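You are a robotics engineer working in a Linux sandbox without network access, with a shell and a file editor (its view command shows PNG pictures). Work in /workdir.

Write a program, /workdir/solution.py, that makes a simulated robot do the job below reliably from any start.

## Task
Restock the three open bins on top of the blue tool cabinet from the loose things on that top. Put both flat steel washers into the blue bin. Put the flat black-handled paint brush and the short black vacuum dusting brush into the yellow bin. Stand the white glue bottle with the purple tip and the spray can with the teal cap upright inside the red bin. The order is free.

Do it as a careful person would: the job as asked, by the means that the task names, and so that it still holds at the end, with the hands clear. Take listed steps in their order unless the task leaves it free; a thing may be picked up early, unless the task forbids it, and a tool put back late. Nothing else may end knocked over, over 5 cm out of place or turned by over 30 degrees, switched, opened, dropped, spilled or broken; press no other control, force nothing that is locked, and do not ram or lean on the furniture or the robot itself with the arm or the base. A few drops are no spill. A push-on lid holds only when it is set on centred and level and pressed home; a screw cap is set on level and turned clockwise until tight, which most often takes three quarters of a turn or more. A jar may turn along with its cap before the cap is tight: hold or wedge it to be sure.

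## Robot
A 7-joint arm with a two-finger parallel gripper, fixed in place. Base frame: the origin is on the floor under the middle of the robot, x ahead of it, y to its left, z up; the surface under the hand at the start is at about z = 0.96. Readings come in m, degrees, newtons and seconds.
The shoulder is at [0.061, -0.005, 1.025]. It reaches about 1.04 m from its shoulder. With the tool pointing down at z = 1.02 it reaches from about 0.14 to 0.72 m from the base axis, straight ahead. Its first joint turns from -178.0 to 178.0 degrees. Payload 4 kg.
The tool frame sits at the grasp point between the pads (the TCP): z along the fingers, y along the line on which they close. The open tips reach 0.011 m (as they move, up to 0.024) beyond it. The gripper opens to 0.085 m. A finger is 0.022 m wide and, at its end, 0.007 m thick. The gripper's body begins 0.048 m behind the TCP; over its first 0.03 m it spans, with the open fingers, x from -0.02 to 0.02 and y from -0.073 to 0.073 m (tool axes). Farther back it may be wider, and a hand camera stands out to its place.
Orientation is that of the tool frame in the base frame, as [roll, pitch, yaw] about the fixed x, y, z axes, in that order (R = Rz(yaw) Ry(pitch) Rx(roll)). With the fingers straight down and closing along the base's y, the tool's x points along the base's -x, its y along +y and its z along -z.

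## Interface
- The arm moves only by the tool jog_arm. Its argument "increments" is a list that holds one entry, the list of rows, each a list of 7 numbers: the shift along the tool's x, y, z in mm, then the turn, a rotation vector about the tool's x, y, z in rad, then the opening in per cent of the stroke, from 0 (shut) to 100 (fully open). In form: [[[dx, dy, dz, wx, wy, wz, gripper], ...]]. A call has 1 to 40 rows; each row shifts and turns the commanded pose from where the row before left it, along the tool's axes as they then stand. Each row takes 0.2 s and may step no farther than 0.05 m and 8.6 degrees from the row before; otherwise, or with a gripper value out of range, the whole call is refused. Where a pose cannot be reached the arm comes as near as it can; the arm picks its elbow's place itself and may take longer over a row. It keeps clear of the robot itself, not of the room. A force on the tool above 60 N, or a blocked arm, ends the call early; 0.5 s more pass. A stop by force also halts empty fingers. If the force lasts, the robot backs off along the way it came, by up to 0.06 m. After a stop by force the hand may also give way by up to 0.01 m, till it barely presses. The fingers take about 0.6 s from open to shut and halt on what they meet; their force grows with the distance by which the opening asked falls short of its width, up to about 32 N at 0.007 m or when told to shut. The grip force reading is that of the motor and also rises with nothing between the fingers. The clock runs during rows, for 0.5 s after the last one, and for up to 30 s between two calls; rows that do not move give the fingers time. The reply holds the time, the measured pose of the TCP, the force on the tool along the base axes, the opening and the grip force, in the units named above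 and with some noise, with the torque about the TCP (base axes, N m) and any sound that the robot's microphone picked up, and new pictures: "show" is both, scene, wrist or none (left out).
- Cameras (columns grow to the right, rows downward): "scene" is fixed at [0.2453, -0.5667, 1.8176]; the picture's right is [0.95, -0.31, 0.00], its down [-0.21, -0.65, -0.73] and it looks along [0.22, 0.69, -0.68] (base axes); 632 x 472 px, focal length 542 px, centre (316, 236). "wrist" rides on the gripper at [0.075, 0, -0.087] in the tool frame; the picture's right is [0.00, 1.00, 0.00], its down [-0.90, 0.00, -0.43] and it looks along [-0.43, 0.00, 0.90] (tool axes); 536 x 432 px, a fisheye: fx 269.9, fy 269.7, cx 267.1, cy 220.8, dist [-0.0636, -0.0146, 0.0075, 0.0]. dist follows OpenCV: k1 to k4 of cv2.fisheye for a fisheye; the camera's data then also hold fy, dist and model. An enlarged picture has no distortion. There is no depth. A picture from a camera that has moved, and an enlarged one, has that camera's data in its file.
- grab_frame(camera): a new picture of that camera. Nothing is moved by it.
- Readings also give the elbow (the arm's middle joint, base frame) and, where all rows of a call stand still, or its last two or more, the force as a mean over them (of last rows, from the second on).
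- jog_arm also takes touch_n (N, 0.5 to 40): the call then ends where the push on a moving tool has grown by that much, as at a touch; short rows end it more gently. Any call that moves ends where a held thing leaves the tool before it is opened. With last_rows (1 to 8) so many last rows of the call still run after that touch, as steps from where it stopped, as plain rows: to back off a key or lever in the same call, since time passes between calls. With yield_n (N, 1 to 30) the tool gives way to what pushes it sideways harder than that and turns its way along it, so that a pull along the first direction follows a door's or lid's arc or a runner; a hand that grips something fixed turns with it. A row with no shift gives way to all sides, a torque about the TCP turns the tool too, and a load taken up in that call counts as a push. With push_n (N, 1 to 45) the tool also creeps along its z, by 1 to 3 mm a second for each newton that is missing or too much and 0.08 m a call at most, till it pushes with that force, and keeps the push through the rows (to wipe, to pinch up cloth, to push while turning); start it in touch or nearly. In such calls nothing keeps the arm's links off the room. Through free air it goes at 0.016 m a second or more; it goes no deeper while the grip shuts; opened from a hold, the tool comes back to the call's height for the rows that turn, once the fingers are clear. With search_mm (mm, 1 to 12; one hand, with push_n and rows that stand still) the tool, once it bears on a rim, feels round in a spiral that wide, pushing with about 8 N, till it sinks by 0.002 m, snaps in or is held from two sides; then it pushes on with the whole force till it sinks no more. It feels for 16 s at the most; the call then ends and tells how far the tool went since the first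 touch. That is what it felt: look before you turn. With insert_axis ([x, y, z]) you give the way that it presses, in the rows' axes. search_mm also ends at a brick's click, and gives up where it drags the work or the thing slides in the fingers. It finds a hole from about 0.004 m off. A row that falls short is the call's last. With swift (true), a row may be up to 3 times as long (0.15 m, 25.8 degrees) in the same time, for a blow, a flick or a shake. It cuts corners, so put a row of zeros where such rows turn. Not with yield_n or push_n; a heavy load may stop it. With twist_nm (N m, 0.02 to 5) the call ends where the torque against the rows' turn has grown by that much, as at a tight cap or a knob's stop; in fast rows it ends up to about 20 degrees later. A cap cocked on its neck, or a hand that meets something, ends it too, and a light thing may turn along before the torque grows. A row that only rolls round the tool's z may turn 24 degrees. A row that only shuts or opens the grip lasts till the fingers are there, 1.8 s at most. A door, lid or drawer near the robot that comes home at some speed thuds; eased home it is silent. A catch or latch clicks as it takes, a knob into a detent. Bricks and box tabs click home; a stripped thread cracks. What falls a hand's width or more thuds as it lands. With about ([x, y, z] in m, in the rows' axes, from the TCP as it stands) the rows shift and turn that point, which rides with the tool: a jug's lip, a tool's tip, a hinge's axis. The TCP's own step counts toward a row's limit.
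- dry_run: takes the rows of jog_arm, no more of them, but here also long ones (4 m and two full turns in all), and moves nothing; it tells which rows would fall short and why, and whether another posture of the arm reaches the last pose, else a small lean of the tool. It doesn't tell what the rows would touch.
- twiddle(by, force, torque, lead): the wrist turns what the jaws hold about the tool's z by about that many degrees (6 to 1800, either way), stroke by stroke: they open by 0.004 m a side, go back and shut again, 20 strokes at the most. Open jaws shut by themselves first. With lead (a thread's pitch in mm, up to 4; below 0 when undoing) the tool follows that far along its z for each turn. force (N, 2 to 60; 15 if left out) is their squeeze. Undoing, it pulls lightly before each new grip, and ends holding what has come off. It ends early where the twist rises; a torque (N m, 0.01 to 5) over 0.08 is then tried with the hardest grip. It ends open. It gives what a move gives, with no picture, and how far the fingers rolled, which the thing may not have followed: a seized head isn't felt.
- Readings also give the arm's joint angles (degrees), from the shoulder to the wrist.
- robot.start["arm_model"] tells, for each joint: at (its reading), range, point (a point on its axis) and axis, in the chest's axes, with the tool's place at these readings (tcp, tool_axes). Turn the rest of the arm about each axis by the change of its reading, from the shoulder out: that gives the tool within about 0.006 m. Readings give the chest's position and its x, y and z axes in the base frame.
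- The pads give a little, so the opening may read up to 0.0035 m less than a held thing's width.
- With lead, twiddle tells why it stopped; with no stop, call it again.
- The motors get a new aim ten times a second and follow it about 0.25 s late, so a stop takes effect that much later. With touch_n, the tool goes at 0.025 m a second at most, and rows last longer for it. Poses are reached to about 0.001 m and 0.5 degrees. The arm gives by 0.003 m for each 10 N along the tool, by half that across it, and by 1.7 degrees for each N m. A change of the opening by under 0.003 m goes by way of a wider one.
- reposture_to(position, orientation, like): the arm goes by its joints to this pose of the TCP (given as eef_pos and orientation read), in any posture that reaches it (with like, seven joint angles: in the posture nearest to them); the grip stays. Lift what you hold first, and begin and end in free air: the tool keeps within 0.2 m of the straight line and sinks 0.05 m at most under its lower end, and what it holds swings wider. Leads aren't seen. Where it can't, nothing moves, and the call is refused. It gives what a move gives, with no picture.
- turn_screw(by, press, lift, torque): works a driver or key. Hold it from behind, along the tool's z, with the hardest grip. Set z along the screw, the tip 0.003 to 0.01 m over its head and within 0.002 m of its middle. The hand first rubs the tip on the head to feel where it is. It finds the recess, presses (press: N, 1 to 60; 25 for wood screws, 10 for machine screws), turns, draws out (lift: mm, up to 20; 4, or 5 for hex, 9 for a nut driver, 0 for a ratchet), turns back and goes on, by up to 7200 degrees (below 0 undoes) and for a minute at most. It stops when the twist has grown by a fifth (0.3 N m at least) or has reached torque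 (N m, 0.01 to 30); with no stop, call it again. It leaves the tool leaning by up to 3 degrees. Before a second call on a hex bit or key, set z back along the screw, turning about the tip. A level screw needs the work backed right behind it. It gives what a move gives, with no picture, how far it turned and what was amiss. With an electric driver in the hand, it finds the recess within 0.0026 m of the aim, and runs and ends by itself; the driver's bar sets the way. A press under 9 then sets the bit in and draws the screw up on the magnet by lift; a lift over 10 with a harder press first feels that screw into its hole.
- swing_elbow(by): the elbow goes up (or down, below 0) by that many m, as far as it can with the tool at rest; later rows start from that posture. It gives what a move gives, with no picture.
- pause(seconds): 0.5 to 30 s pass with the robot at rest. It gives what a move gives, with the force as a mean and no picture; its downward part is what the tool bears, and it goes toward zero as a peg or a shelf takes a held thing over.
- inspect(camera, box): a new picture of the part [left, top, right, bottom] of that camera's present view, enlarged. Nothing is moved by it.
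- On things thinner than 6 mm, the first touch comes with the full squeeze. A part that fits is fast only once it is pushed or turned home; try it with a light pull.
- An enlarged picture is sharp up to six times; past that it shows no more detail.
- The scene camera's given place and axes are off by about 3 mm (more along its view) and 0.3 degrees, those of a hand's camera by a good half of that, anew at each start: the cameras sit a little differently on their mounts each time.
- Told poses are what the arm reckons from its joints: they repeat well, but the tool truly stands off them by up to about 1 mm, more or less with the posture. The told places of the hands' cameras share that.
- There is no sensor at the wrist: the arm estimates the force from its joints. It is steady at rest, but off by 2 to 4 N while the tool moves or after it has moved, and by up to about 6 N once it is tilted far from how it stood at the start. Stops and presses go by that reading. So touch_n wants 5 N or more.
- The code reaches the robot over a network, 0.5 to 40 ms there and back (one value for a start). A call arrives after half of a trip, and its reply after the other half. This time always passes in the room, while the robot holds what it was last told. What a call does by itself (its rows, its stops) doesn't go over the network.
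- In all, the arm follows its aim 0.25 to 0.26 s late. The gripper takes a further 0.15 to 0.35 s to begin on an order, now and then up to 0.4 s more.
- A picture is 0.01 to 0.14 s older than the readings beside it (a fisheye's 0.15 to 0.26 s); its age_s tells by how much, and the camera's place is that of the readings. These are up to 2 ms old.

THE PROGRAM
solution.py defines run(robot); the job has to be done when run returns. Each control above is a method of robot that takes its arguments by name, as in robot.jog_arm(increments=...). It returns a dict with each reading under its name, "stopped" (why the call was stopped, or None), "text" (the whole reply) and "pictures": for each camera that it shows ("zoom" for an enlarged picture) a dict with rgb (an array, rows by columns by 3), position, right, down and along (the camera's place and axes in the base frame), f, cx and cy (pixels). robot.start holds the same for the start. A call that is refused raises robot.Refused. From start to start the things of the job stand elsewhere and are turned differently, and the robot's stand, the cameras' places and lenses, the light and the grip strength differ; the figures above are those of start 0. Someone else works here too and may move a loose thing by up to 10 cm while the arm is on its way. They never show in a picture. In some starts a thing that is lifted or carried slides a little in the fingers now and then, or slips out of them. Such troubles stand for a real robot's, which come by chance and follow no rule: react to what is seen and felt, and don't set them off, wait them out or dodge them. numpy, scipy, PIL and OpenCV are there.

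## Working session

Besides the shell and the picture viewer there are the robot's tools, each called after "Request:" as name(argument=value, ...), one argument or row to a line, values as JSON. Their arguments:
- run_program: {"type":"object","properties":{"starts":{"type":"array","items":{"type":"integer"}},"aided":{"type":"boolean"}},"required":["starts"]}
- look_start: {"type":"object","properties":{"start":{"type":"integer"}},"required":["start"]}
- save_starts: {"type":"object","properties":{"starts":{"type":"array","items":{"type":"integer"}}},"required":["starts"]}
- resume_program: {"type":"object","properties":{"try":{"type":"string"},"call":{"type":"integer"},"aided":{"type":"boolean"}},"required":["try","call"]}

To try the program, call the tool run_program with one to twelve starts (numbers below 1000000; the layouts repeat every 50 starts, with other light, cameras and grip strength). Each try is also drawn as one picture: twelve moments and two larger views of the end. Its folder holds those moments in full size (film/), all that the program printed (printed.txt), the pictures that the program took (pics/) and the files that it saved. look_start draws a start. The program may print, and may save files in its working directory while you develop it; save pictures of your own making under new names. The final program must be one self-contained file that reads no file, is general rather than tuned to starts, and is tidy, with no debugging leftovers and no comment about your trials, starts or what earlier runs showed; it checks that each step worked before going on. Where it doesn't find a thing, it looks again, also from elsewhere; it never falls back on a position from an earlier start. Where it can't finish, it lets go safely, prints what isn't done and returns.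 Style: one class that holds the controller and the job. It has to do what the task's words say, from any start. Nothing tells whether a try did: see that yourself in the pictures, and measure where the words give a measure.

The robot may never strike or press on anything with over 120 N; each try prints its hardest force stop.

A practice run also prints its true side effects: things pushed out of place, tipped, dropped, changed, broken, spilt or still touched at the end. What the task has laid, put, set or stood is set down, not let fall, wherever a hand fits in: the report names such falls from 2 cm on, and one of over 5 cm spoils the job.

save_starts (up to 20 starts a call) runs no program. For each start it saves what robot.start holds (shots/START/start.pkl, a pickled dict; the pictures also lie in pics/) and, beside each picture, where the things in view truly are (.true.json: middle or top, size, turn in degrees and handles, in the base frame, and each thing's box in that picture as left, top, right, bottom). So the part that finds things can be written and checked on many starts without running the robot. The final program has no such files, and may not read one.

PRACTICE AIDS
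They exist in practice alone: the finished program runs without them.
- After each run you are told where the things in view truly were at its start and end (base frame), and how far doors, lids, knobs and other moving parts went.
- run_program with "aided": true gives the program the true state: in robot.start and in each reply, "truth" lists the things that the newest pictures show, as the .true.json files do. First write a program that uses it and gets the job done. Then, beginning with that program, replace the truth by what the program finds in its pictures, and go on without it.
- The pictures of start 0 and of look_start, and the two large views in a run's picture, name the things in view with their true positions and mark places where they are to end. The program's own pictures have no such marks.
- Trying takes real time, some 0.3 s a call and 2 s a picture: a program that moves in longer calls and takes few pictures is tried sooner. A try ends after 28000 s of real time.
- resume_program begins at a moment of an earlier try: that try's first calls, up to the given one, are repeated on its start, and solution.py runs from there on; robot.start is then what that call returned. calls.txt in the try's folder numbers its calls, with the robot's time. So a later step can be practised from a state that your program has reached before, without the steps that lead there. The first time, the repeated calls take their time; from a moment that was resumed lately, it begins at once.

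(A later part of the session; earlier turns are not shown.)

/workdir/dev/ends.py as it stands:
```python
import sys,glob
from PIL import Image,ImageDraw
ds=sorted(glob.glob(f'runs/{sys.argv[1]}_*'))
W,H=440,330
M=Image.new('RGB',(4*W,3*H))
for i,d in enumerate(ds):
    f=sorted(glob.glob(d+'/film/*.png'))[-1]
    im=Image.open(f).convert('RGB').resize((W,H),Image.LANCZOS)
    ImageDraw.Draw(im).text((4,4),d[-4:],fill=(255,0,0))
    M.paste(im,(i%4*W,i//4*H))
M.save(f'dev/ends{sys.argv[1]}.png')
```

```bash
cd /workdir && sed -n 1,520p solution.py
```

```text
"""Restock the three bins on the tool cabinet from the loose things on its top.

Lengths are in metres, angles in radians, and poses are 4 x 4 matrices in the base frame.
Most helpers work on whole batches of poses, so that plans and fits can be found by sampling.
"""
from collections import Counter, namedtuple
from contextlib import suppress
from types import SimpleNamespace

import cv2
import numpy as np
from scipy import fft
from scipy.ndimage import map_coordinates
from scipy.spatial.transform import Rotation

TOP = 0.96                    # height of the mat on the cabinet
BIN_FLOOR = 0.004             # height of a bin's floor above the mat
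BIN_ROOM = (0.110, 0.068)     # half length and half width of a bin's floor
MAT = (0.223, 0.334)          # half depth and half width of the mat
STROKE = 0.085
AJAR = 0.003                  # the fingers press on a thing this far apart, so as not to nip it
FAR = 0.09                    # nothing farther off than this matters for clearance
HOVER = 0.06                  # the last look at a thing is taken this far before the grip
LIFT = 0.03                   # the hold is checked at this height
LOW = 0.045                   # a load goes higher than this only where it has to
NEAR = 0.025                  # the last stretch of setting down goes straight down
CARRY = 0.028                 # the step from row to row with a load
WORST = 30                    # a plan that costs more is too tight to be carried out
ATTEMPTS = 6                  # for each thing
CAMERA = np.array([0.075, 0, -0.087])
DOWN = np.diag([1.0, -1.0, -1.0, 1.0])

# A shape is a list of solids: middle x, y, z, half sizes x, y, z, and a radius added in x and y.
# A bin's x runs from its low front to its back. The cabinet has its rim, the wall and the shelf.
# A pit is a bin with walls so thick that a load cannot seem to fit by reaching through one.
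SHAPES = {
    "cabinet": [(-0.227, 0, 0, 0.004, 0.342, 0.012, 0), (0.227, 0, 0, 0.004, 0.342, 0.012, 0),
                (0, -0.338, 0, 0.231, 0.004, 0.012, 0), (0, 0.338, 0, 0.231, 0.004, 0.012, 0),
                (0.44, 0, 0.5, 0.2, 1.0, 0.6, 0), (0, 0.565, 0.5, 0.3, 0.2, 0.6, 0)],
    "bin": [(0, -0.073, 0.0625, 0.1175, 0.002, 0.0625, 0),
            (0, 0.073, 0.0625, 0.1175, 0.002, 0.0625, 0),
            (0.112, 0, 0.0625, 0.006, 0.075, 0.0625, 0),
            (-0.114, 0, 0.035, 0.0035, 0.075, 0.035, 0),
            (-0.114, -0.069, 0.0625, 0.0035, 0.006, 0.0625, 0),
            (-0.114, 0.069, 0.0625, 0.0035, 0.006, 0.0625, 0)],
    "pit": [(0, -0.171, 0, 0.1175, 0.1, 0.125, 0), (0, 0.171, 0, 0.1175, 0.1, 0.125, 0),
            (0.206, 0, 0, 0.1, 0.271, 0.125, 0), (-0.2105, 0, 0, 0.1, 0.271, 0.07, 0)],
    "spray can": [(0, 0, 0.088, 0, 0, 0.088, 0.033)],
    "glue bottle": [(0, 0, 0.054, 0, 0, 0.054, 0.033), (0, 0, 0.115, 0, 0, 0.007, 0.024),
                    (0, 0, 0.136, 0, 0, 0.014, 0.0145), (0, 0, 0.162, 0, 0, 0.013, 0.006)],
    "paint brush": [(-0.035, 0, 0.006, 0.045, 0, 0.006, 0.0095),
                    (0.058, 0, 0.006, 0.038, 0.021, 0.006, 0)],
    "dusting brush": [(0, 0, -0.015, 0, 0, 0.041, 0.0145), (0.0155, 0, 0.039, 0, 0, 0.019, 0.023)],
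    "washer": [(0, 0, 0.0013, 0, 0, 0.0013, 0.012)],
}

# For each kind of thing, in the order of work: its bin, how many there are, its width where it is
# gripped and the least that reads as a hold, the openings with which the fingers come, squeeze and
# go, the pitch and roll of the tool that it bears, and how far back from its middle it is gripped.
# The can is taken aslant, to reach its body below the push-on cap. A washer is squeezed lightly,
# or it springs out from between the fingertips.
Handling = namedtuple("Handling", "bin count width least come squeeze go pitch roll span")
JOB = {
    "spray can": Handling("red", 1, 0.066, 0.05, 0.085, [0], 0.08, (0.85, 1.15), 0, 0),
    "glue bottle": Handling("red", 1, 0.0285, 0.019, 0.06, [0], 0.052, (-0.3, 0.9), 0, 0),
    "paint brush": Handling("yellow", 1, 0.016, 0.007, 0.036, [0], 0.025, (-0.5, 0.7), 0, -0.07),
    "dusting brush": Handling("yellow", 1, 0.029, 0.019, 0.052, [0], 0.038, (-0.5, 0.7), 0.4,
                              -0.04),
    "washer": Handling("blue", 2, 0.024, 0.0224, 0.038, [0.0255, 0.0215], 0.03, (0, 0), 0, 0),
}
TINTS = {"red": (1, -0.5, -0.5), "blue": (-1, 0, 1), "yellow": (0.5, 0.5, -1)}
BINS = tuple(TINTS)
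TALL = {"spray can": 0.033, "glue bottle": 0.021}     # height of the axis when it lies
MIDDLE = 0.088                                        # half the height of either

# For the flat things: the height of the outline and of the top, and the least score of a sighting
# on the mat and in a bin.
Flat = namedtuple("Flat", "outline top on_mat in_bin")
FLAT = {"washer": Flat(0.002, 0.0025, 0.7, 0.7), "paint brush": Flat(0.008, 0.011, 0.47, 0.63),
        "dusting brush": Flat(0.018, 0.033, 0.62, 0.67)}

# The choices in setting down, lowest and highest: x and y in the bin, the tool's yaw, its added
# lean in x and y, the gap left below, and the shift in x and y and the outward lean above the bin.
PLACING = np.array([(-0.09, -0.05, -2.6, -0.6, -0.6, 0, -0.12, -0.08, 0),
                    (0.09, 0.05, 2.6, 0.6, 0.6, 0.016, 0.04, 0.08, 0.5)])

# The choices in standing a fallen thing up: the tool's spin round it and its pitch, how far the
# fingers stay short of a full grip, and the turn and shift of the foot.
RAISING = np.array([(-1.5, -1.4, 0, -3, -0.12, -0.12), (1.5, 1.4, 0.007, 3, 0.12, 0.12)])

# The choices of a way: the shift of the end of its low run and the share of the way that this
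# covers, then the shift and the outward lean of a waypoint over that end and of one over the goal.
DETOURS = np.array([(-0.28, -0.15, 0, 0, *(-0.15, -0.15, 0, -0.3) * 2),
                    (0.1, 0.15, 0.02, 1, *(0.1, 0.15, 0.25, 0.6) * 2)])

# Colours as ranges of OpenCV's hue, saturation and value.
COLOURS = {
    "red": [((0, 105, 28), (9, 255, 255)), ((162, 105, 28), (180, 255, 255))],
    "yellow": [((17, 115, 70), (34, 255, 255))],
    "blue": [((101, 80, 35), (122, 255, 255))],
    "teal": [((76, 80, 45), (98, 255, 255))],
    "purple": [((125, 65, 55), (152, 255, 255))],
    "white": [((0, 0, 105), (180, 70, 255))],
    "label": [((0, 0, 85), (180, 80, 255)), ((76, 60, 45), (98, 255, 255))],
}


def shift(x=0.0, y=0.0, z=0.0):
    step = np.stack(np.broadcast_arrays(x, y, z), -1)
    pose = np.tile(np.eye(4), step.shape[:-1] + (1, 1))
    pose[..., :3, 3] = step
    return pose


def turn(x=0.0, y=0.0, z=0.0):
    vector = np.stack(np.broadcast_arrays(x, y, z), -1)
    pose = np.tile(np.eye(4), vector.shape[:-1] + (1, 1))
    matrix = Rotation.from_rotvec(vector.reshape(-1, 3)).as_matrix()
    pose[..., :3, :3] = matrix.reshape(vector.shape[:-1] + (3, 3))
    return pose


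def lean(x, y):
    """The turn that swings what points down toward the level direction (x, y), by its length."""
    return turn(y, -x)


def ground(x, y, heading, height=0.0):
    return shift(x, y, TOP + height) @ turn(z=heading)


def heading_of(pose):
    return np.arctan2(pose[..., 1, 0], pose[..., 0, 0])


def wrap(angle):
    return (angle + np.pi) % (2 * np.pi) - np.pi


def aligned(base, other):
    """A bin's frame, turned end for end if that makes it point more as another frame does."""
    return base if base[:3, 0] @ other[:3, 0] > 0 else base @ turn(z=np.pi)


def tool_pose(reading):
    pose = shift(*reading["eef_pos"])
    pose[:3, :3] = Rotation.from_euler("xyz", reading["orientation"], degrees=True).as_matrix()
    return pose


def to_pose(vector):
    x, y, z, lean_x, lean_y, yaw = np.moveaxis(vector, -1, 0)
    return shift(x, y, z) @ lean(lean_x, lean_y) @ turn(z=yaw) @ DOWN


def to_vector(pose):
    """A tool pose as its place, its lean in x and y, and its yaw, which is least facing outward."""
    (x, y, z), finger = np.moveaxis(pose[..., :3, 3], -1, 0), np.moveaxis(pose[..., :3, 2], -1, 0)
    leaning = finger[:2] / np.sinc(np.arccos(np.clip(-finger[2], -1, 1)) / np.pi)
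    azimuth = np.arctan2(y, x)
    yaw = azimuth + wrap(heading_of(lean(*-leaning) @ pose) - azimuth)
    return np.stack([x, y, z, *leaning, yaw], -1)


def between(start, end, count):
    """Poses on the straight ways from each start to its end."""
    start, end = to_vector(start), to_vector(end)
    end[..., 5] = start[..., 5] + wrap(end[..., 5] - start[..., 5])
    return to_pose(np.linspace(start, end, count, axis=-2))


def stations(ways, count):
    """Evenly spaced poses on ways that are given by their waypoints, and the ways' lengths."""
    legs = np.diff(ways, axis=1)
    lengths = np.linalg.norm(legs * (1, 1, 1, 0.2, 0.2, 0.15), axis=-1)[:, None] + 1e-9
    total = lengths.sum(-1, keepdims=True)
    gone = np.linspace(0, 1, count + 1)[1:, None] * total
    shares = np.clip((gone - lengths.cumsum(-1)) / lengths + 1, 0, 1)
    return to_pose(ways[:, :1] + shares @ legs), total.ravel()


def with_approaches(ways):
    """Ways of the tool, with the poses by which it comes to their start and leaves their end."""
    ends = ways[:, [0, -1]]
    return np.concatenate([ways, ends @ shift(z=-HOVER / 2), ends @ shift(z=-HOVER)], 1)


def apart(first, second):
    """How far two poses are apart, a turn counted at an arm of 0.12 m."""
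    difference = (first - second)[..., :3, :] * (0.085, 0.085, 0.085, 1)
    return np.linalg.norm(difference, axis=(-2, -1))


def apply(pose, points):
    return points @ np.swapaxes(pose[..., :3, :3], -1, -2) + pose[..., None, :3, 3]


def over(value, limit, scale):
    """A penalty that is nil up to the limit and one at a scale beyond it."""
    return (np.maximum(value - limit, 0) / scale) ** 2


def ring(radius, z, count=16):
    angle = np.arange(count) * 2 * np.pi / count
    return np.column_stack([radius * np.cos(angle), radius * np.sin(angle), np.full(count, z)])


def along(corners, step):
    """Evenly spaced points on a line through the corners."""
    corners = np.array(corners, float)
    way = np.r_[0, np.cumsum(np.linalg.norm(np.diff(corners, axis=0), axis=1))]
    at = np.linspace(0, way[-1], max(2, round(way[-1] / step) + 1))
    return np.column_stack([np.interp(at, way, column) for column in corners.T])


def skin(solids):
    """Points spread over the sides of a shape."""
    points = []
    for x, y, z, half_x, half_y, half_z, radius in solids:
        circle = apply(turn(z=np.pi / 16), ring(1, 0))
        edge = np.sign(circle) * (half_x, half_y, 0) + radius * circle
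        edge = along([*edge, edge[0]], 0.012)[:-1] + (x, y, z)
        spiral = np.tile(edge, (int(np.ceil(half_z / 0.03 - 0.25)), 1))
        spiral[:, 2] += np.linspace(-half_z, half_z, len(spiral))
        points += [edge - (0, 0, half_z), spiral, edge + (0, 0, half_z)]
    return np.vstack(points)


def body(kind, base, rest=np.eye(4), solids=None):
    """A thing: its level frame on what it rests on, and how its shape lies in that frame."""
    return SimpleNamespace(kind=kind, base=base, rest=rest, solids=solids or SHAPES[kind])


def tilted(kind, tilt):
    """The rest of a thing that is tipped over the edge of its foot, toward its frame's x."""
    return shift(-MIDDLE * np.sin(tilt), 0, TALL.get(kind, 0) * np.sin(tilt)) @ turn(y=tilt)


def tilt_of(thing):
    return np.arctan2(thing.rest[0, 2], thing.rest[2, 2])


def is_fallen(thing):
    """Whether a tall thing lies, or leans on something."""
    return thing.kind in TALL and tilt_of(thing) > 0


def aside(first, second):
    """The level distance between two frames."""
    return np.linalg.norm((first - second)[..., :2, 3], axis=-1)


def distance(points, bodies):
    """Signed distance from each point to the nearest of the bodies, up to FAR."""
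    flat = np.ascontiguousarray(points.reshape(-1, 3).T, np.float32)
    nearest = np.full(flat.shape[1], FAR, np.float32)
    for thing in bodies:
        solids = np.array(thing.solids, np.float32)
        inverse = np.linalg.inv(thing.base @ thing.rest).astype(np.float32)
        local = inverse[:3, :3] @ flat + inverse[:3, 3:]
        extent = solids[:, 3:6] + solids[:, 6:] + 0.07
        low, high = (solids[:, :3] - extent).min(0), (solids[:, :3] + extent).max(0)
        near = np.flatnonzero(((local > low[:, None]) & (local < high[:, None])).all(0))
        local, best = local[:, near], nearest[near]
        for solid in solids:
            x, y, z = np.abs(local - solid[:3, None]) - solid[3:6, None]
            best = np.minimum(best, corner_distance(corner_distance(x, y) - solid[6], z))
        nearest[near] = best
    return nearest.reshape(points.shape[:-1])


def corner_distance(a, b):
    return np.sqrt(np.maximum(a, 0) ** 2 + np.maximum(b, 0) ** 2) + np.minimum(np.maximum(a, b), 0)


def tip_reach(width):
    """How far the fingertips stand beyond the TCP: they swing on links as they open."""
    return np.sqrt(0.0572 ** 2 - (width / 2 - 0.0059) ** 2) - 0.033


def tip_corners(width):
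    return np.array([(x, side * (width / 2 + y), tip_reach(width))
                     for x in (-0.011, 0.011) for y in (0, 0.007) for side in (-1, 1)])


def hand_balls(width):
    """Fingers, gripper, cameras and wrist as balls (x, y, z, radius) in the tool frame."""
    inner, tip = 500 * width, 1000 * tip_reach(width)
    knuckle = (np.interp(width, (0, 0.03, 0.06, STROKE), (56, 60.5, 62.5, 62)), -63 - 295 * width)
    finger = [(x, inner + 3.5, tip - 4, 4.5) for x in (-7, 0, 7)]
    finger += [(x, inner + 6.5, tip - z, 7) for x in (-4, 4) for z in (12, 23, 34)]
    outer_link = along([(inner + 24, tip - 50), knuckle], 12)
    inner_link = along([(inner + 7, tip - 45), (13, -78)], 19)
    links = [(x, y, z, 7) for x in (-7.5, 7.5) for y, z in outer_link]
    links += [(x, y, z, 7) for x in (-13, 13) for y, z in inner_link]
    palm = [(0, 12, -63, 16), (0, 27, -83, 17),
            (-47, 10, -91, 9), (-47, 10, -112, 10), (-39, 10, -91, 9)]
    cameras = [(84, 7, -90, 8), (91, 7, -103, 8), (71, 7, -96, 8), (78, 7, -109, 8),
               (64, 34, -152, 14), (64, 12, -152, 14), (44, 34, -152, 14)]
    wrist = [(*point, 8) for point in ring(30, -110, 14)]
    wrist += [(58, 0, -112, 7), (45, 0, -118, 7), (0, 0, -310, 50)]
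    wrist += [(0, 0, z, 39) for z in (-138, -160, -190, -220, -250, -280)]
    side = np.array(finger + links + palm + cameras)
    return np.vstack([side, side * (1, -1, 1, 1), wrist]) / 1000


def project(view, points):
    """Columns and rows of points in a view's picture."""
    ray = points - view["position"]
    x, y, z = ray @ view["right"], ray @ view["down"], ray @ view["along"]
    if view.get("model") == "fisheye":
        radius = np.hypot(x, y) + 1e-9
        angle = np.minimum(np.arctan2(radius, z), 1.5)
        scale = angle * np.polyval([*view["dist"][::-1], 1], angle ** 2) / radius
    else:
        scale = 1 / np.maximum(z, 0.01)
    return (view["cx"] - 0.5 + view["f"] * scale * x,
            view["cy"] - 0.5 + view.get("fy", view["f"]) * scale * y)


def sample(view, image, points, outside=0.0):
    column, row = project(view, points)
    return map_coordinates(image, [row, column], order=1, cval=outside, output=np.float32)


def draw_hull(canvas, view, points):
    pixels = np.column_stack(project(view, points)).round().astype(np.int32)
    cv2.fillConvexPoly(canvas, cv2.convexHull(pixels), 1)


def colour_cast(picture):
    """How the light and the camera tint and dim grey, which most of the room is."""
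    pixels = cv2.blur(picture["rgb"], (5, 5)).reshape(-1, 3)
    pixels = pixels[pixels.min(1) > 25]
    brightness = pixels.mean(1, keepdims=True)
    return np.median(pixels / brightness, axis=0) * min(np.percentile(brightness, 90) / 155, 1)


def colour_mask(view, colour):
    return np.any([cv2.inRange(view["hsv"], low, high) for low, high in COLOURS[colour]], axis=0)


def disc(radius):
    return cv2.getStructuringElement(cv2.MORPH_ELLIPSE, (2 * radius + 1,) * 2)


def grow(mask, pixels):
    return cv2.dilate(mask.astype(np.uint8), disc(pixels)) > 0


def coloured_parts(kind):
    """The convex parts of a bin (named by its colour) or of a tall thing, by their colour.

    The first colour is the one whose outline shows sharply.
    """
    if kind == "spray can":
        cap = [ring(0.033, z, 30) for z in (0.131, 0.15, 0.17)] + [ring(0.029, 0.1755, 30)]
        return {"teal": [np.vstack(cap)],
                "label": [ring(0.031, z, 12) for z in (0.008, 0.05, 0.09)]}
    if kind == "glue bottle":
        collar = [ring(0.0143, z, 20) for z in (0.134, 0.141, 0.149)]
        nozzle = [ring(0.007, 0.153, 8), ring(0.005, 0.164, 8), ring(0.003, 0.175, 8)]
        return {"purple": [np.vstack(collar), np.vstack(nozzle)],
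                "white": [ring(0.017, 0.092), ring(0.014, 0.108)]}
    high = np.array([(-0.1165, 0.075, 0.125), (0.1165, 0.075, 0.125), (-0.116, 0.073, 0.069)])
    low = np.array([(-0.113, 0.071, 0.001), (0.113, 0.071, 0.001)])
    mirror = np.array((1, -1, 1))
    side = np.array([high[0], high[1], low[1], low[0]])
    lip = np.array([high[0], high[2], high[2] - (0, 0.01, 0), high[0] - (0, 0.01, 0)])
    walls = [side, side * mirror, lip, lip * mirror, [*low, *low[::-1] * mirror],
             [high[1], high[1] * mirror, low[1] * mirror, low[1]],
             [high[2], high[2] * mirror, low[0] * mirror, low[0]]]
    return {kind: [np.vstack([along([wall[i - 1], wall[i]], 0.012) for i in range(4)])
                   for wall in walls]}


def silhouette(view, colour, base):
    """The pixels that a bin at a place covers."""
    drawn = np.zeros(view["hidden"].shape, np.uint8)
    for part in coloured_parts(colour)[colour]:
        draw_hull(drawn, view, apply(base, part))
    return drawn > 0


def contour(eye, parts):
    """Which points of the convex parts lie on their common outline, as seen from the eye."""
    sight = np.vstack(parts).mean(0) - eye
    across = np.linalg.svd(sight[None])[2][1:]
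    canvas, drawn = np.zeros((1000, 1000), np.uint8), []
    for part in parts:
        ray = part - eye
        flat = ray @ across.T * (sight @ sight / np.maximum(ray @ sight, 1e-4))[:, None]
        drawn.append(np.int32(np.clip(1500 * flat + 500, 2, 997)))
        cv2.fillConvexPoly(canvas, cv2.convexHull(drawn[-1]), 1)
    column, row = np.vstack(drawn).T
    return grow(canvas == 0, 1)[row, column]


def lying(height, roll=0.0):
    """The rest of a shape whose z runs along the ground frame's x at this height."""
    return shift(z=height) @ turn(x=roll) @ turn(y=np.pi / 2)


def outlines(kind, on_mat):
    """For each way that a flat thing can lie: its rest, and its outline as seen from above.

    An outline is a list of (line, shade). The thing is on the left of each line, and the shade
    tells how much brighter it is there. In a bin it is not brightness but greyness that counts.
    """
    circle = ring(1, 0, 24)[[*range(24), 0], :2]
    if kind == "washer":
        return [(np.eye(4), [(0.012 * circle, 1), (0.0065 * circle[::-1], 1.5)])]
    if kind == "paint brush":
        side = np.array([(0.029, 0.02), (0.021, 0.012), (0.008, 0.0065), (-0.01, 0.0065),
                         (-0.06, 0.009), (-0.083, 0.0065)])
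        inner, edge, outer = ([*half, *half[::-1] * (1, -1)]
                              for half in (side + (0, by) for by in (-0.002, 0, 0.0015)))
        ferrule = [(0.057, -0.021), (0.057, 0.021), (0.0305, 0.021), (0.0305, -0.021),
                   (0.057, -0.021)]
        bristles = [(0.057, -0.021), (0.092, -0.022), (0.092, 0.022), (0.057, 0.021)]
        return [(np.eye(4), [(outer, -0.4), (inner, 0.4), (ferrule, 1), (bristles, 0.7)] if on_mat
                 else [([*edge, *bristles, edge[0]], 1)])]
    tube = [(0.016, 0.0145), (-0.055, 0.0135), (-0.055, -0.0135), (0.016, -0.0145)]
    arc = circle[[*range(16, 24), *range(9)]] * (0.021, 0.027)
    dark = -1 if on_mat else 1
    return [(lying(0.018, roll), [(tube, dark), (arc + (0.039, 0.0155 * np.sin(roll)), 0.6 * dark)])
            for roll in (-1.9, 1.9, np.pi)]


def stencil(outline):
    """An outline as weighted points, x + iy: on its edge with their normals, and inside it."""
    grid = np.mgrid[-0.09:0.1:0.004, -0.046:0.05:0.004].reshape(2, -1).T
    edge, normals, tones = [], [], np.zeros(len(grid))
    for line, shade in outline:
        inside = [cv2.pointPolygonTest(np.float32(line), point, True) > 0.001 for point in grid]
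        line = along(line, 0.002) @ (1, 1j)
        edge += [*(line[1:] + line[:-1]) / 2]
        normals += [*1j * np.diff(line) * shade]
        tones[inside] += shade * np.sign((line[:-1].conj() @ line[1:]).imag)
    return SimpleNamespace(edge=np.array(edge), normals=normals / np.abs(normals).sum(),
                           fill=grid[tones != 0] @ (1, 1j),
                           tones=tones[tones != 0] / np.abs(tones).sum())


class Restocker:
    """Finds the things, plans grips and ways that keep clear, and does and checks the job."""

    def __init__(self, robot):
        self.robot = robot
        self.reading = robot.start
        self.aim = self.pose
        self.opening = STROKE
        self.random = np.random.default_rng(0)
        model = robot.start["arm_model"]
        joints = np.array(model["point"])
        self.shoulder = robot.start["chest position"] + np.r_[joints[0, :2], joints[1, 2]]
        self.links = np.linalg.norm(np.diff([*joints[[1, 3, 5]], model["tcp"]], axis=0), axis=1)
        self.casts = {camera: colour_cast(robot.start["pictures"][camera])
                      for camera in ("scene", "wrist")}
        self.cabinet = None
        self.bins = {}
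        self.homes = {}                                     # where the bins belong
        self.verges = {}                                    # the fixed camera's pixels round them
        self.contents = {colour: [] for colour in BINS}     # what lay in the bins beforehand
        self.things = []                                    # the things of the job, as last seen
        self.stowed = []                                    # where they were set down in the bins
        self.held = None
        self.guard = {}                                     # options that make travel wary

    def minimise(self, cost, low, high, first=600, rounds=10, batch=150, seeds=()):
        """Search a box of parameters for the least cost, in ever finer steps round the best."""
        low, high = np.array(low, float), np.array(high, float)
        share = self.random.beta(1.5, 1.5, (first, len(low)))
        tried = np.vstack([*seeds, low + share * (high - low)])
        costs = cost(tried)
        for spread, keep in zip(np.geomspace(0.12, 0.003, rounds), np.geomspace(20, 3, rounds)):
            best = np.argsort(costs)[:round(keep)]
            steps = self.random.normal(0, spread, (batch, len(low))) * (high - low)
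            steps *= self.random.random(steps.shape) < max(0.35, 2.5 / (high > low).sum())
            fresh = np.clip(tried[self.random.choice(best, batch)] + steps, low, high)
            tried, costs = np.vstack([tried[best], fresh]), np.r_[costs[best], cost(fresh)]
        return tried[costs.argmin()], costs.min()

    # ---------------------------------------------------------------- seeing

    def view(self, picture, camera):
        """A picture with its true colours and the pixels that the arm or the lens's rim hides."""
        view = dict(picture, on_hand=camera == "wrist")
        view["rgb"] = np.uint8(np.clip(picture["rgb"] / self.casts[camera] + 0.5, 0, 255))
        view["hsv"] = cv2.cvtColor(cv2.GaussianBlur(view["rgb"], (0, 0), 0.7), cv2.COLOR_RGB2HSV)
        hidden = np.zeros(view["rgb"].shape[:2], np.uint8)
        if view.get("model") == "fisheye":
            hidden[:] = 1
            centre = round(view["cx"]), round(view["cy"])
            cv2.circle(hidden, centre, round(0.97 * view["f"]), 0, -1)
        balls = hand_balls(self.reading["gripper_width"])
        forearm = apply(self.pose, np.array([(0, 0, -self.links[2]), (0, 0, -0.2)]))
        arm = [self.shoulder - (0, 0, 0.3), self.shoulder, self.reading["elbow"], *forearm]
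        for middle, radius in [*zip(apply(self.pose, balls[:, :3]), balls[:, 3] + 0.003),
                               *((point, 0.075) for point in along(arm, 0.03))]:
            ray = middle - view["position"]
            if ray @ view["along"] > 0.03:
                across = np.linalg.svd(ray[None])[2][1:]
                draw_hull(hidden, view, middle + ring(radius, 0)[:, :2] @ across)
        return dict(view, hidden=hidden > 0)

    @staticmethod
    def beyond(view, colour, points):
        """By how many pixels points lie outside a colour (inside: below 0; hidden: NaN)."""
        if colour not in view:
            mask = colour_mask(view, colour).astype(np.uint8)
            gap = (cv2.distanceTransform(1 - mask, cv2.DIST_L2, 3) + mask - 0.5
                   - cv2.distanceTransform(mask, cv2.DIST_L2, 3))
            view[colour] = np.where(view["hidden"], np.float32(np.nan), gap.clip(-99, 99))
        return sample(view, view[colour], points, np.nan)

    def in_sight(self, view, kind, pose, points):
        """Those points of a thing at a pose, if one is given, that nothing else hides."""
        if pose is None:
            return points
```

```bash
cd /workdir && python3 dev/ends.py 084; sed -n 520,1000p solution.py
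```

```text
            return points
        rays = view["position"] - apply(pose, points)
        rays *= np.minimum(0.35 / np.linalg.norm(rays, axis=1, keepdims=True), 1)
        way = apply(pose, points) + np.linspace(0, 1, 60)[:, None, None] * rays
        others = self.bins | {thing.kind: thing for thing in self.things if thing.kind in TALL}
        if self.held:
            others["held"] = body(self.held.kind, self.pose @ self.held.base, self.held.rest)
        others.pop(kind, None)
        return points[distance(way, [self.cabinet, *others.values()]).min(0) > 0.003]

    def marks(self, views, kind, pose=None):
        """For each view and each colour of a thing, the points where that colour should show."""
        return [(view, colour, self.in_sight(view, kind, pose, np.vstack(parts)[::3]))
                for colour, parts in coloured_parts(kind).items() for view in views]

    def stray(self, marks, poses):
        """The share of a thing's marks that would lie outside their colours at each pose."""
        total, weight = 0.06, 0.1
        for view, colour, points in marks:
            gap = self.beyond(view, colour, apply(poses, points))
            total += np.nan_to_num(np.sqrt(np.clip(gap - 1, 0, 20) / 20), nan=0.06).sum(-1)
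            weight += np.where(np.isnan(gap), 0.1, 1).sum(-1)
        return total / weight

    def fit(self, views, kind, near, span, tilt=0.0, tilt_span=0.0, first=600):
        """The sighting that suits a thing's colours, within a span (x, y, heading) of a frame.

        Its misfit is near 0 where the thing's outline is seen there, and 1 where it is not.
        """
        def posed(tries):
            return ground(*tries.T[:3]) @ tilted(kind, tries.T[3])

        def stray(tries):
            return self.stray(marks, posed(tries))

        def misfit(tries):
            poses, total, weight = posed(tries), 1, 1
            for view, points in zip(views, edges):
                slack = 0.003 if view["on_hand"] else 0.012
                slack = 1 + slack * view["f"] / np.linalg.norm(placed[0][0] - view["position"])
                gap = np.abs(self.beyond(view, colour, apply(poses, points))) / slack
                trust = 1.0 if view["on_hand"] else 0.5
                total += trust * np.nan_to_num(1 - np.exp(-gap ** 2), nan=0.1).sum(-1)
                weight += trust * np.where(np.isnan(gap), 0.1, 1).sum(-1)
            return total / weight + (0 if kind in BINS else stray(tries))

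        colour, parts = next(iter(coloured_parts(kind).items()))
        cloud = np.vstack(parts)
        middle, span = np.r_[near[:2, 3], heading_of(near), tilt], np.r_[span, tilt_span]
        fine = np.minimum(span, (0.015, 0.015, 0.1, 0.1))
        if span[0] > fine[0]:
            marks = self.marks(views, kind)
            middle, _ = self.minimise(stray, middle - span, middle + span, first, 8, 100, [middle])
        for reach in (fine, fine / 3):
            pose = posed(middle)
            marks, placed = self.marks(views, kind, pose), [apply(pose, part) for part in parts]
            edges = [self.in_sight(view, kind, pose, cloud[contour(view["position"], placed)])
                     for view in views]
            low, high = middle - reach, middle + reach
            middle, cost = self.minimise(misfit, low, high, 80, 5, 30, [middle])
        found = body("bin" if kind in BINS else kind, ground(*middle[:3]), tilted(kind, middle[3]))
        found.misfit = cost
        return found

    def find_cabinet(self, views):
        """Fit the blue rim with the dark mat inside it."""
        corners = np.array([(1, 1), (-1, 1), (-1, -1), (1, -1), (1, 1)])
        rim, inside = (along(np.column_stack([corners * np.add(MAT, by), np.full(5, z)]), 0.03)
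                       for by, z in ((0.004, 0.012), (-0.02, 0)))
        maps = []
        for view in views:
            off = cv2.distanceTransform(np.uint8(~colour_mask(view, "blue")), cv2.DIST_L2, 3)
            on_top = (view["hsv"][..., 2] < 90) & (view["hsv"][..., 1] < 80)
            on_top |= colour_mask(view, "red") | colour_mask(view, "yellow")
            maps += [(view, np.sqrt(np.minimum(off / 20, 1)), rim),
                     (view, cv2.GaussianBlur(np.float32(~on_top), (0, 0), 3), inside)]

        def cost(tries):
            poses = ground(*tries.T)
            return np.mean([sample(view, image, apply(poses, points), 0.7).mean(-1)
                            for view, image, points in maps], axis=0)

        best, misfit = self.minimise(cost, (0.4, -0.25, -0.2), (0.85, 0.25, 0.2), 3000, 12, 200)
        return body("cabinet", ground(*best)) if misfit < 0.6 else None

    def find_bin(self, views, colour):
        """The likeliest sighting of a bin, anywhere on the cabinet."""
        fits = []
        while len(fits) < 12 and not any(fit.misfit < 0.4 for fit in fits):
            rough = self.fit(views, colour, self.cabinet.base, (0.18, 0.29, np.pi), first=2500).base
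            fits += [self.fit(views, colour, rough @ turn(z=quarter * np.pi / 2), (0.05, 0.05, 0.4),
                              first=150) for quarter in range(4)]
        return min(fits, key=lambda fit: fit.misfit)

    def find_tall(self, views, kind, near, span):
        """The sighting, if any, of a tall thing within a span of a place.

        It may stand, lie or lean. Leaning, which suits more outlines, has to fit far better.
        """
        best = self.fit(views, kind, near, (*span, 0), first=2500)
        for tilt, tilt_span, handicap in ((np.pi / 2, 0, 1), (0.85, 0.65, 1.8)):
            if best.misfit > 0.16:
                other = self.fit(views, kind, near, (*span, np.pi), tilt, tilt_span, first=8000)
                other.misfit *= handicap
                best = min(best, other, key=lambda fit: fit.misfit)
        return [best] if best.misfit < 0.8 else []

    def surface(self, view, colour, height, others, window=None):
        """A view redrawn from above, 1 mm to the pixel, on the mat or on a bin's floor.

        Gives the frame of the drawing, the points that its pixels show, and which of them are not
        hidden by the hand, the bins or the other things.
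        """
        owner, half = (self.bins[colour], BIN_ROOM) if colour else (self.cabinet, MAT)
        frame = owner.base @ shift(z=BIN_FLOOR if colour else 0)
        low, high = -np.array(half), np.array(half)
        if window:
            middle = (np.linalg.inv(frame) @ window[0])[:2, 3].clip(low, high)
            low, high = np.maximum(low, middle - window[1]), np.minimum(high, middle + window[1])
        frame = frame @ shift(*low)
        x, y = np.mgrid[0:high[0] - low[0]:0.001, 0:high[1] - low[1]:0.001]
        points = apply(frame, np.stack([x, y, np.full_like(x, height)], -1))
        hidden = sample(view, np.float32(view["hidden"]), points, 1) > 0
        eye = apply(np.linalg.inv(frame), view["position"][None])[0]
        shadow = np.zeros(x.shape, np.uint8)
        for thing in [*self.bins.values(), *others]:
            for solids in [[solid] for solid in thing.solids] if thing is owner else [thing.solids]:
                ray = apply(np.linalg.inv(frame) @ thing.base @ thing.rest, skin(solids)) - eye
                cast = eye + ray * ((height - eye[2]) / np.minimum(ray[:, 2:], -0.005))
                cv2.fillConvexPoly(shadow, cv2.convexHull(np.int32(1000 * cast[:, 1::-1])), 1)
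        return frame, points, ~grow(hidden | (shadow > 0), 4)

    def find_flat(self, view, kind, colour=None, window=None):
        """The best matches of a flat thing in a view, on the mat or in a bin, with their scores."""
        others = [thing for thing in self.things
                  if thing.kind in TALL or (kind == "dusting brush" != thing.kind and not colour)]
        frame, points, seen = self.surface(view, colour, FLAT[kind].outline, others, window)
        if seen.sum() < 500:
            return []
        pixel = view["f"] * 0.001 / np.linalg.norm(points[seen].mean(0) - view["position"])
        rgb = cv2.GaussianBlur(np.float32(view["rgb"]), (0, 0), max(0.5, 0.5 * pixel))
        shade = np.log(rgb.mean(2) + 10)
        if colour:
            shade = -np.log(np.maximum(rgb @ np.float32(TINTS[colour]), 0) + 40)
        shade = cv2.GaussianBlur(sample(view, shade, points), (0, 0), 0.8)
        if kind == "dusting brush" and not colour:  # black on black, told by its fine detail
            detail = np.hypot(*np.gradient(shade - cv2.GaussianBlur(shade, (0, 0), 2)))
            detail = 1 - np.exp(-(detail / (4 * np.median(detail[seen]))) ** 2)
            shade = 0.5 * cv2.morphologyEx(shade - 2 * detail, cv2.MORPH_OPEN, disc(3))
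            shade = cv2.GaussianBlur(cv2.dilate(shade, disc(1)), (0, 0), 1.5)
        slope = np.tensordot((1, 1j), np.gradient(shade), 1)
        tone = np.tanh(2 * (shade - np.median(shade[seen])))
        share = 0 if kind == "washer" else 0.4
        slope *= (1 - share) * seen / np.hypot(np.abs(slope), 0.04)
        tone *= share * seen
        found = []
        for rest, outline in outlines(kind, not colour):
            for place, score in self.matches(slope, tone, stencil(outline),
                                             1 if kind == "washer" else 72):
                found.append(body(kind, frame @ shift(*place[:2]) @ turn(z=place[2]), rest))
                found[-1].score = score
        least = FLAT[kind].in_bin if colour else FLAT[kind].on_mat
        return self.distinct([thing for thing in found
                              if thing.score > least - 0.1 * self.was_set_down(thing)])

    def find_contents(self, view, colour):
        """Boxes round whatever lies in a bin: all that has not the hue of its floor."""
        frame, points, seen = self.surface(view, colour, 0.008, self.things)
        rgb = np.stack([sample(view, view["rgb"][..., band], points) for band in range(3)], -1)
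        hue = cv2.GaussianBlur(rgb + 1, (0, 0), 1.5)
        hue /= hue.sum(-1, keepdims=True)
        floor = np.median(hue[seen], axis=0) - 1 / 3
        foreign = seen & ((hue - 1 / 3) @ floor < 0.4 * floor @ floor)
        boxes = []
        for blob in cv2.findContours(np.uint8(grow(foreign, 3)), cv2.RETR_EXTERNAL,
                                     cv2.CHAIN_APPROX_SIMPLE)[0]:
            (x, y), (length, width), angle = cv2.minAreaRect(blob[..., ::-1])
            if length * width > 400:
                base = frame @ shift(x / 1000, y / 1000) @ turn(z=np.radians(angle))
                box = (0, 0, 0.02, length / 2000, width / 2000, 0.02, 0)
                boxes.append(body("contents", base, solids=[box]))
        return boxes

    def matches(self, slope, tone, marks, headings):
        """The places (x, y, heading) where a stencil best suits a drawing's slopes and tones."""
        def cost(places):
            spin = np.exp(1j * places[:, 2:])
            score = 0
            for image, points, weights in ((slope, marks.edge, marks.normals * spin),
                                           (tone, marks.fill, marks.tones)):
                cells = 1000 * (points * spin + (places[:, :2] @ (1, 1j))[:, None])
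                values = map_coordinates(image, [cells.real, cells.imag], order=1)
                score += (values * weights.conj()).real.sum(-1)
            return -score

        def spectrum(points, weights):
            stamp = np.zeros(size, np.complex64)
            cells = np.round(points / 0.002)
            np.add.at(stamp, (np.int32(cells.real), np.int32(cells.imag)), weights)
            return fft.fft2(stamp).conj()

        rows, columns = len(tone) // 2, len(tone.T) // 2
        size = [fft.next_fast_len(side + 52) for side in (rows, columns)]
        slopes, tones = (fft.fft2(np.complex64(image[:2 * rows, :2 * columns])
                                  .reshape(rows, 2, columns, 2).mean((1, 3)), size)
                         for image in (slope, tone))
        angles = np.arange(headings) * 2 * np.pi / headings
        spectra = (slopes * spectrum(marks.edge * spin, marks.normals * spin)
                   + tones * spectrum(marks.fill * spin, marks.tones)
                   for spin in np.exp(1j * angles))
        scores = [fft.ifft2(product).real[:rows, :columns] for product in spectra]
        best, which = np.max(scores, axis=0), np.argmax(scores, axis=0)
        span = (0.004, 0.004, 0.08 * (headings > 1))
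        for _ in range(3):
            i, j = np.unravel_index(best.argmax(), best.shape)
            best[max(i - 8, 0):i + 9, max(j - 8, 0):j + 9] = -1
            place = np.array([0.002 * i, 0.002 * j, angles[which[i, j]]])
            place, lowest = self.minimise(cost, place - span, place + span, 80, 6, 30, [place])
            yield place, -lowest

    @staticmethod
    def distinct(matches):
        """The matches from best to worst, without those that repeat a better one."""
        kept = []
        for match in sorted(matches, key=lambda thing: -thing.score):
            if all(aside(match.base, other.base) > 0.018 for other in kept):
                kept.append(match)
        return kept

    @property
    def pose(self):
        return tool_pose(self.reading)

    def glance(self, camera="wrist"):
        reply = self.robot.grab_frame(camera=camera)
        return self.view(reply["pictures"][camera], camera)

    def close_up(self, point, radius):
        """An enlarged picture of what is round a point, by the hand's camera."""
        lens = self.robot.start["pictures"]["wrist"]
        point = apply(tool_pose(self.robot.start) @ np.linalg.inv(self.pose), point[None])[0]
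        column, row = project(lens, point)
        half = lens["f"] * np.arctan(radius / np.linalg.norm(point - lens["position"]))
        box = np.clip([column - half, row - half, column + half, row + half],
                      0, lens["rgb"].shape[1::-1] * 2)
        reply = self.robot.inspect(camera="wrist", box=[int(side) for side in box])
        return self.view(reply["pictures"]["zoom"], "wrist")

    def look_from(self, point, height=0.37):
        """Bring the hand's camera straight over a point, leaning the tool out as reach demands."""
        azimuth = np.arctan2(*(point[:2] - self.shoulder[:2])[::-1])
        poses = (ground(*point[:2], azimuth, height) @ turn(y=-np.linspace(0.44, 1.0, 15))
                 @ DOWN @ shift(*-CAMERA))
        self.travel(poses[self.strain(poses).argmin()])
        self.set_fingers(STROKE)
        self.unwind(azimuth)

    def bin_of(self, thing):
        """The colour of the bin that a thing is in, if any."""
        middle = apply(thing.base @ thing.rest, skin(thing.solids)).mean(0, keepdims=True)
        for colour, box in self.bins.items():
            if (np.abs(apply(np.linalg.inv(box.base), middle)[0, :2]) < BIN_ROOM).all():
                return colour
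        return None

    def is_in_place(self, thing):
        return self.bin_of(thing) == JOB[thing.kind].bin and not is_fallen(thing)

    def was_set_down(self, thing):
        slack = 0.01 if thing.kind == "washer" else 0.02
        return any(other.kind == thing.kind and aside(other.base, thing.base) < slack
                   for other in self.stowed)

    def is_done(self, thing):
        """Whether a thing is in its place and was set down there, and did not just fall in."""
        return self.is_in_place(thing) and self.was_set_down(thing)

    def missing(self, kind):
        return JOB[kind].count - sum(thing.kind == kind for thing in self.things)

    def knocked_aside(self):
        return [colour for colour, home in self.homes.items()
                if apart(aligned(self.bins[colour].base, home), home) > 0.035]

    def add_things(self, found):
        """Note those of the sightings that are of things whose place is not known."""
        for thing in found:
            known = [other.base for other in self.things if other.kind == thing.kind]
            if self.missing(thing.kind) and all(aside(thing.base, base) > 0.011 for base in known):
                self.things.append(thing)

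    def move_bin(self, colour, base):
        """Note a bin's new place, with all that lies in it."""
        box = self.bins[colour]
        move = aligned(base, box.base) @ np.linalg.inv(box.base)
        inside = [thing for thing in self.things + self.stowed if self.bin_of(thing) == colour]
        for thing, before in [(thing, thing.base) for thing in inside + self.contents[colour]]:
            thing.base = move @ before
        box.base = base

    def look_for_cabinet(self):
        for azimuth in (0, 0.35, -0.35):
            self.travel(turn(z=azimuth) @ ground(0.48, 0, 0, 0.34) @ turn(y=-0.44) @ DOWN)
            self.cabinet = self.find_cabinet([self.glance(), self.glance("scene")])
            if self.cabinet:
                return
        raise RuntimeError("the cabinet is not to be seen")

    def sweep(self, depth):
        """Wide and close views from a row of places across the top, shifted a little each time."""
        side = 1 if self.pose[1, 3] > self.cabinet.base[1, 3] else -1
        depth, width = self.random.uniform((depth - 0.02, 0.21), (depth + 0.02, 0.26))
        wide, close = [], []
        for y in side * np.linspace(width, -width, 5):
            point = (self.cabinet.base @ shift(depth, y))[:3, 3]
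            self.look_from(point)
            wide.append(self.glance())
            close.append(self.close_up(point + (0.03, 0, 0), 0.2))
        return wide + [self.glance("scene")], close

    def survey(self):
        """Look over the top and into the bins, and from elsewhere while something is missing."""
        if not self.cabinet:
            self.look_for_cabinet()
        self.things = [thing for thing in self.things if thing.kind in FLAT and self.is_done(thing)]
        for row, depth in enumerate((-0.1, 0.06, -0.17)):
            wide, close = self.sweep(depth)
            for colour in BINS:
                if colour not in self.bins:
                    self.bins[colour] = self.find_bin(wide, colour)
            for kind in filter(self.missing, JOB):
                if kind in TALL:
                    self.add_things(self.find_tall(wide, kind, self.cabinet.base, MAT))
                else:
                    found = [thing for view in close for thing in self.find_flat(view, kind)]
                    self.add_things(self.distinct(found))
            for colour in BINS if row == 0 else ():
                self.look_into(colour)
            if not any(map(self.missing, JOB)):
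                break
        self.guard = {"touch_n": 15} if any(map(self.missing, TALL)) else {}

    def locate_bin(self, views, colour):
        """Note just where a bin is, and which way round, by its silhouette in the hand's view."""
        def mismatch(fit):
            wrong = silhouette(view, colour, fit.base) != colour_mask(view, colour)
            return np.sum(wrong & ~view["hidden"])

        def either_way(near):
            fits = [self.fit([view], colour, near @ turn(z=angle), (span, span, 0.1), first=150)
                    for angle in (0, np.pi) for span in (0.015, 0.04, 0.11)]
            return min(fits, key=mismatch)

        view, scene = views
        seen = either_way(self.bins[colour].base)
        if seen.misfit > 0.33:
            seen = min(seen, either_way(self.find_bin(views, colour).base), key=mismatch)
        if seen.misfit > 0.6:
            raise RuntimeError(f"the {colour} bin is not to be seen")
        self.move_bin(colour, seen.base)
        self.homes.setdefault(colour, aligned(seen.base, self.cabinet.base))
        shape = silhouette(scene, colour, seen.base)
        taken = shape | colour_mask(scene, colour) | scene["hidden"]
        self.verges[colour] = grow(shape, 25) & ~grow(taken, 3)

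    def check_bins(self):
        """Stop if a bin's colour has spread beside it: someone has given it a new place."""
        scene = self.glance("scene")
        for colour, verge in self.verges.items():
            if np.sum(verge & colour_mask(scene, colour) & ~scene["hidden"]) > 300:
                self.homes.pop(colour, None)
                raise RuntimeError(f"the {colour} bin has been moved")

    def look_into(self, colour):
        """Look into a bin from above: note its place, what it held before, and what has come in."""
        middle = self.bins[colour].base[:3, 3]
        self.look_from(middle + self.random.uniform((-0.05, -0.01, 0), (-0.01, 0.01, 0)))
        wide, close = [self.glance(), self.glance("scene")], self.close_up(middle, 0.15)
        self.locate_bin(wide, colour)
        self.look_round(wide)
        for kind in filter(self.missing, JOB):
            self.add_things(self.find_flat(close, kind, colour) if kind in FLAT
                            else self.find_tall(wide, kind, self.bins[colour].base, (0.13, 0.13)))
        if not any(self.bin_of(thing) == colour for thing in self.things):
            self.contents[colour] = self.find_contents(close, colour)

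    def look_round(self, views):
        """Follow the tall things that are seen to have been moved; tell whether any was."""
        moved, span = False, (0.12, 0.12, 0.4)
        for thing in [thing for thing in self.things if thing.kind in TALL]:
            seen = self.fit(views, thing.kind, thing.base, span, tilt_of(thing), first=300)
            before, after = (self.stray(self.marks(views, thing.kind, pose), pose)
                             for pose in (thing.base @ thing.rest, seen.base @ seen.rest))
            if seen.misfit < 0.4 and after < before - 0.15:
                thing.base, moved = seen.base, True
        return moved

    def look_again(self, thing, from_afar=False):
        """A fresh sighting of a thing near its last place, or None."""
        views = [self.glance(), self.glance("scene")]
        self.look_round(views)
        if thing.kind in TALL:
            found = self.find_tall(views, thing.kind, thing.base, (0.13, 0.13))
        else:
            view = self.close_up(thing.base[:3, 3], 0.14) if from_afar else views[0]
            found = self.find_flat(view, thing.kind, self.bin_of(thing), (thing.base, 0.16))
        return min(found[:JOB[thing.kind].count], default=None,
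                   key=lambda other: aside(other.base, thing.base))

    def is_unchanged(self, thing, doubts):
        """Whether a thing and the tall ones round it are seen to be still where they were.

        From close by it may be half hidden, so less is asked after doubts that proved wrong.
        """
        before = np.array([other.base for other in self.things])
        seen = self.look_again(thing)
        if not np.allclose(before, [other.base for other in self.things]):
            return doubts > 1
        if doubts:
            return doubts > 1 or not seen or aside(seen.base, thing.base) < 0.02
        return seen and apart(seen.base, thing.base) < 0.012

    # ---------------------------------------------------------------- planning

    def obstacles(self, without=None):
        """What the hand keeps well clear of, and the low things that it may come close to."""
        things = [thing for thing in self.things + sum(self.contents.values(), [])
                  if thing is not without]
        high = [thing for thing in things if thing.kind in TALL] + list(self.bins.values())
        return (high + [self.cabinet] if self.cabinet else high,
                [thing for thing in things if thing.kind not in TALL])

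    def strain(self, poses):
        """A penalty for tool poses near the end of the arm's reach or of a joint, elbow up."""
        upper, fore, hand = self.links
        x, z = poses[..., :3, 0], poses[..., :3, 2]
        wrist = poses[..., :3, 3] - hand * z - self.shoulder
        span, level = np.linalg.norm(wrist, axis=-1), np.linalg.norm(wrist[..., :2], axis=-1)
        rise = np.arctan2(wrist[..., 2], level) + np.arccos(
            np.clip((upper ** 2 + span ** 2 - fore ** 2) / (2 * upper * span), -1, 1))
        elbow = wrist * (upper * np.cos(rise) / level)[..., None]
        elbow[..., 2] = upper * np.sin(rise)
        forearm = wrist - elbow
        forearm /= np.linalg.norm(forearm, axis=-1, keepdims=True)
        bend = np.arccos(np.clip((forearm * z).sum(-1), -1, 1))
        hinge = np.cross(forearm, z)
        roll = np.arctan2((x * hinge).sum(-1), (x * np.cross(z, hinge)).sum(-1))
        return (over(span, upper + fore - 0.022, 0.005) + over(-span, -0.33, 0.015)
                + over(bend, 1.9, 0.05) + over(-bend, -0.3, 0.08) + over(abs(roll), 2.45, 0.12)
                + over(-elbow[..., 2], -0.21, 0.02))

    @staticmethod
    def room(poses, opening, bodies, load=None):
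        """The clearance of the hand, with a load (points in the tool frame), at each pose."""
        balls = hand_balls(opening)
        middles = apply(poses, balls[:, :3])
        above_mat = middles[..., 2] - TOP + FAR * (balls[:, 2] > -0.015)
        room = (np.minimum(distance(middles, bodies), above_mat) - balls[:, 3]).min(-1)
        if load is None:
            return room
        return np.minimum(room, distance(apply(poses, load), bodies).min(-1))

    @staticmethod
    def crowding(room, wanted):
        return over(-room, -wanted, wanted / 2) + over(-room, -wanted / 4, 0.001)

    @staticmethod
    def grips(kind, spin, pitch, roll, at):
        """Tool poses that grip a thing, in its ground frame. With a pitch the camera goes up."""
        width = JOB[kind].width
        if "brush" in kind:
            spin = np.pi * np.round(spin / np.pi)
        height, depth = {"spray can": (0.117, 0.011),
                         "glue bottle": (0.1415, 0.013),
                         "dusting brush": (0.018, 0.012)}.get(kind, (0, 0))
        low_corner = 0 if depth else np.clip(0.05 * pitch, -0.0105, 0.0105)
        grips = (shift(at, 0, height) @ turn(z=spin) @ turn(y=-pitch) @ turn(x=roll) @ DOWN
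                 @ shift(low_corner, 0, depth - tip_reach(width)))
        lowest = apply(grips, tip_corners(width))[..., 2].min(-1)
        return shift(z=np.maximum((0.003 if depth else 0) - lowest, 0)) @ grips
```

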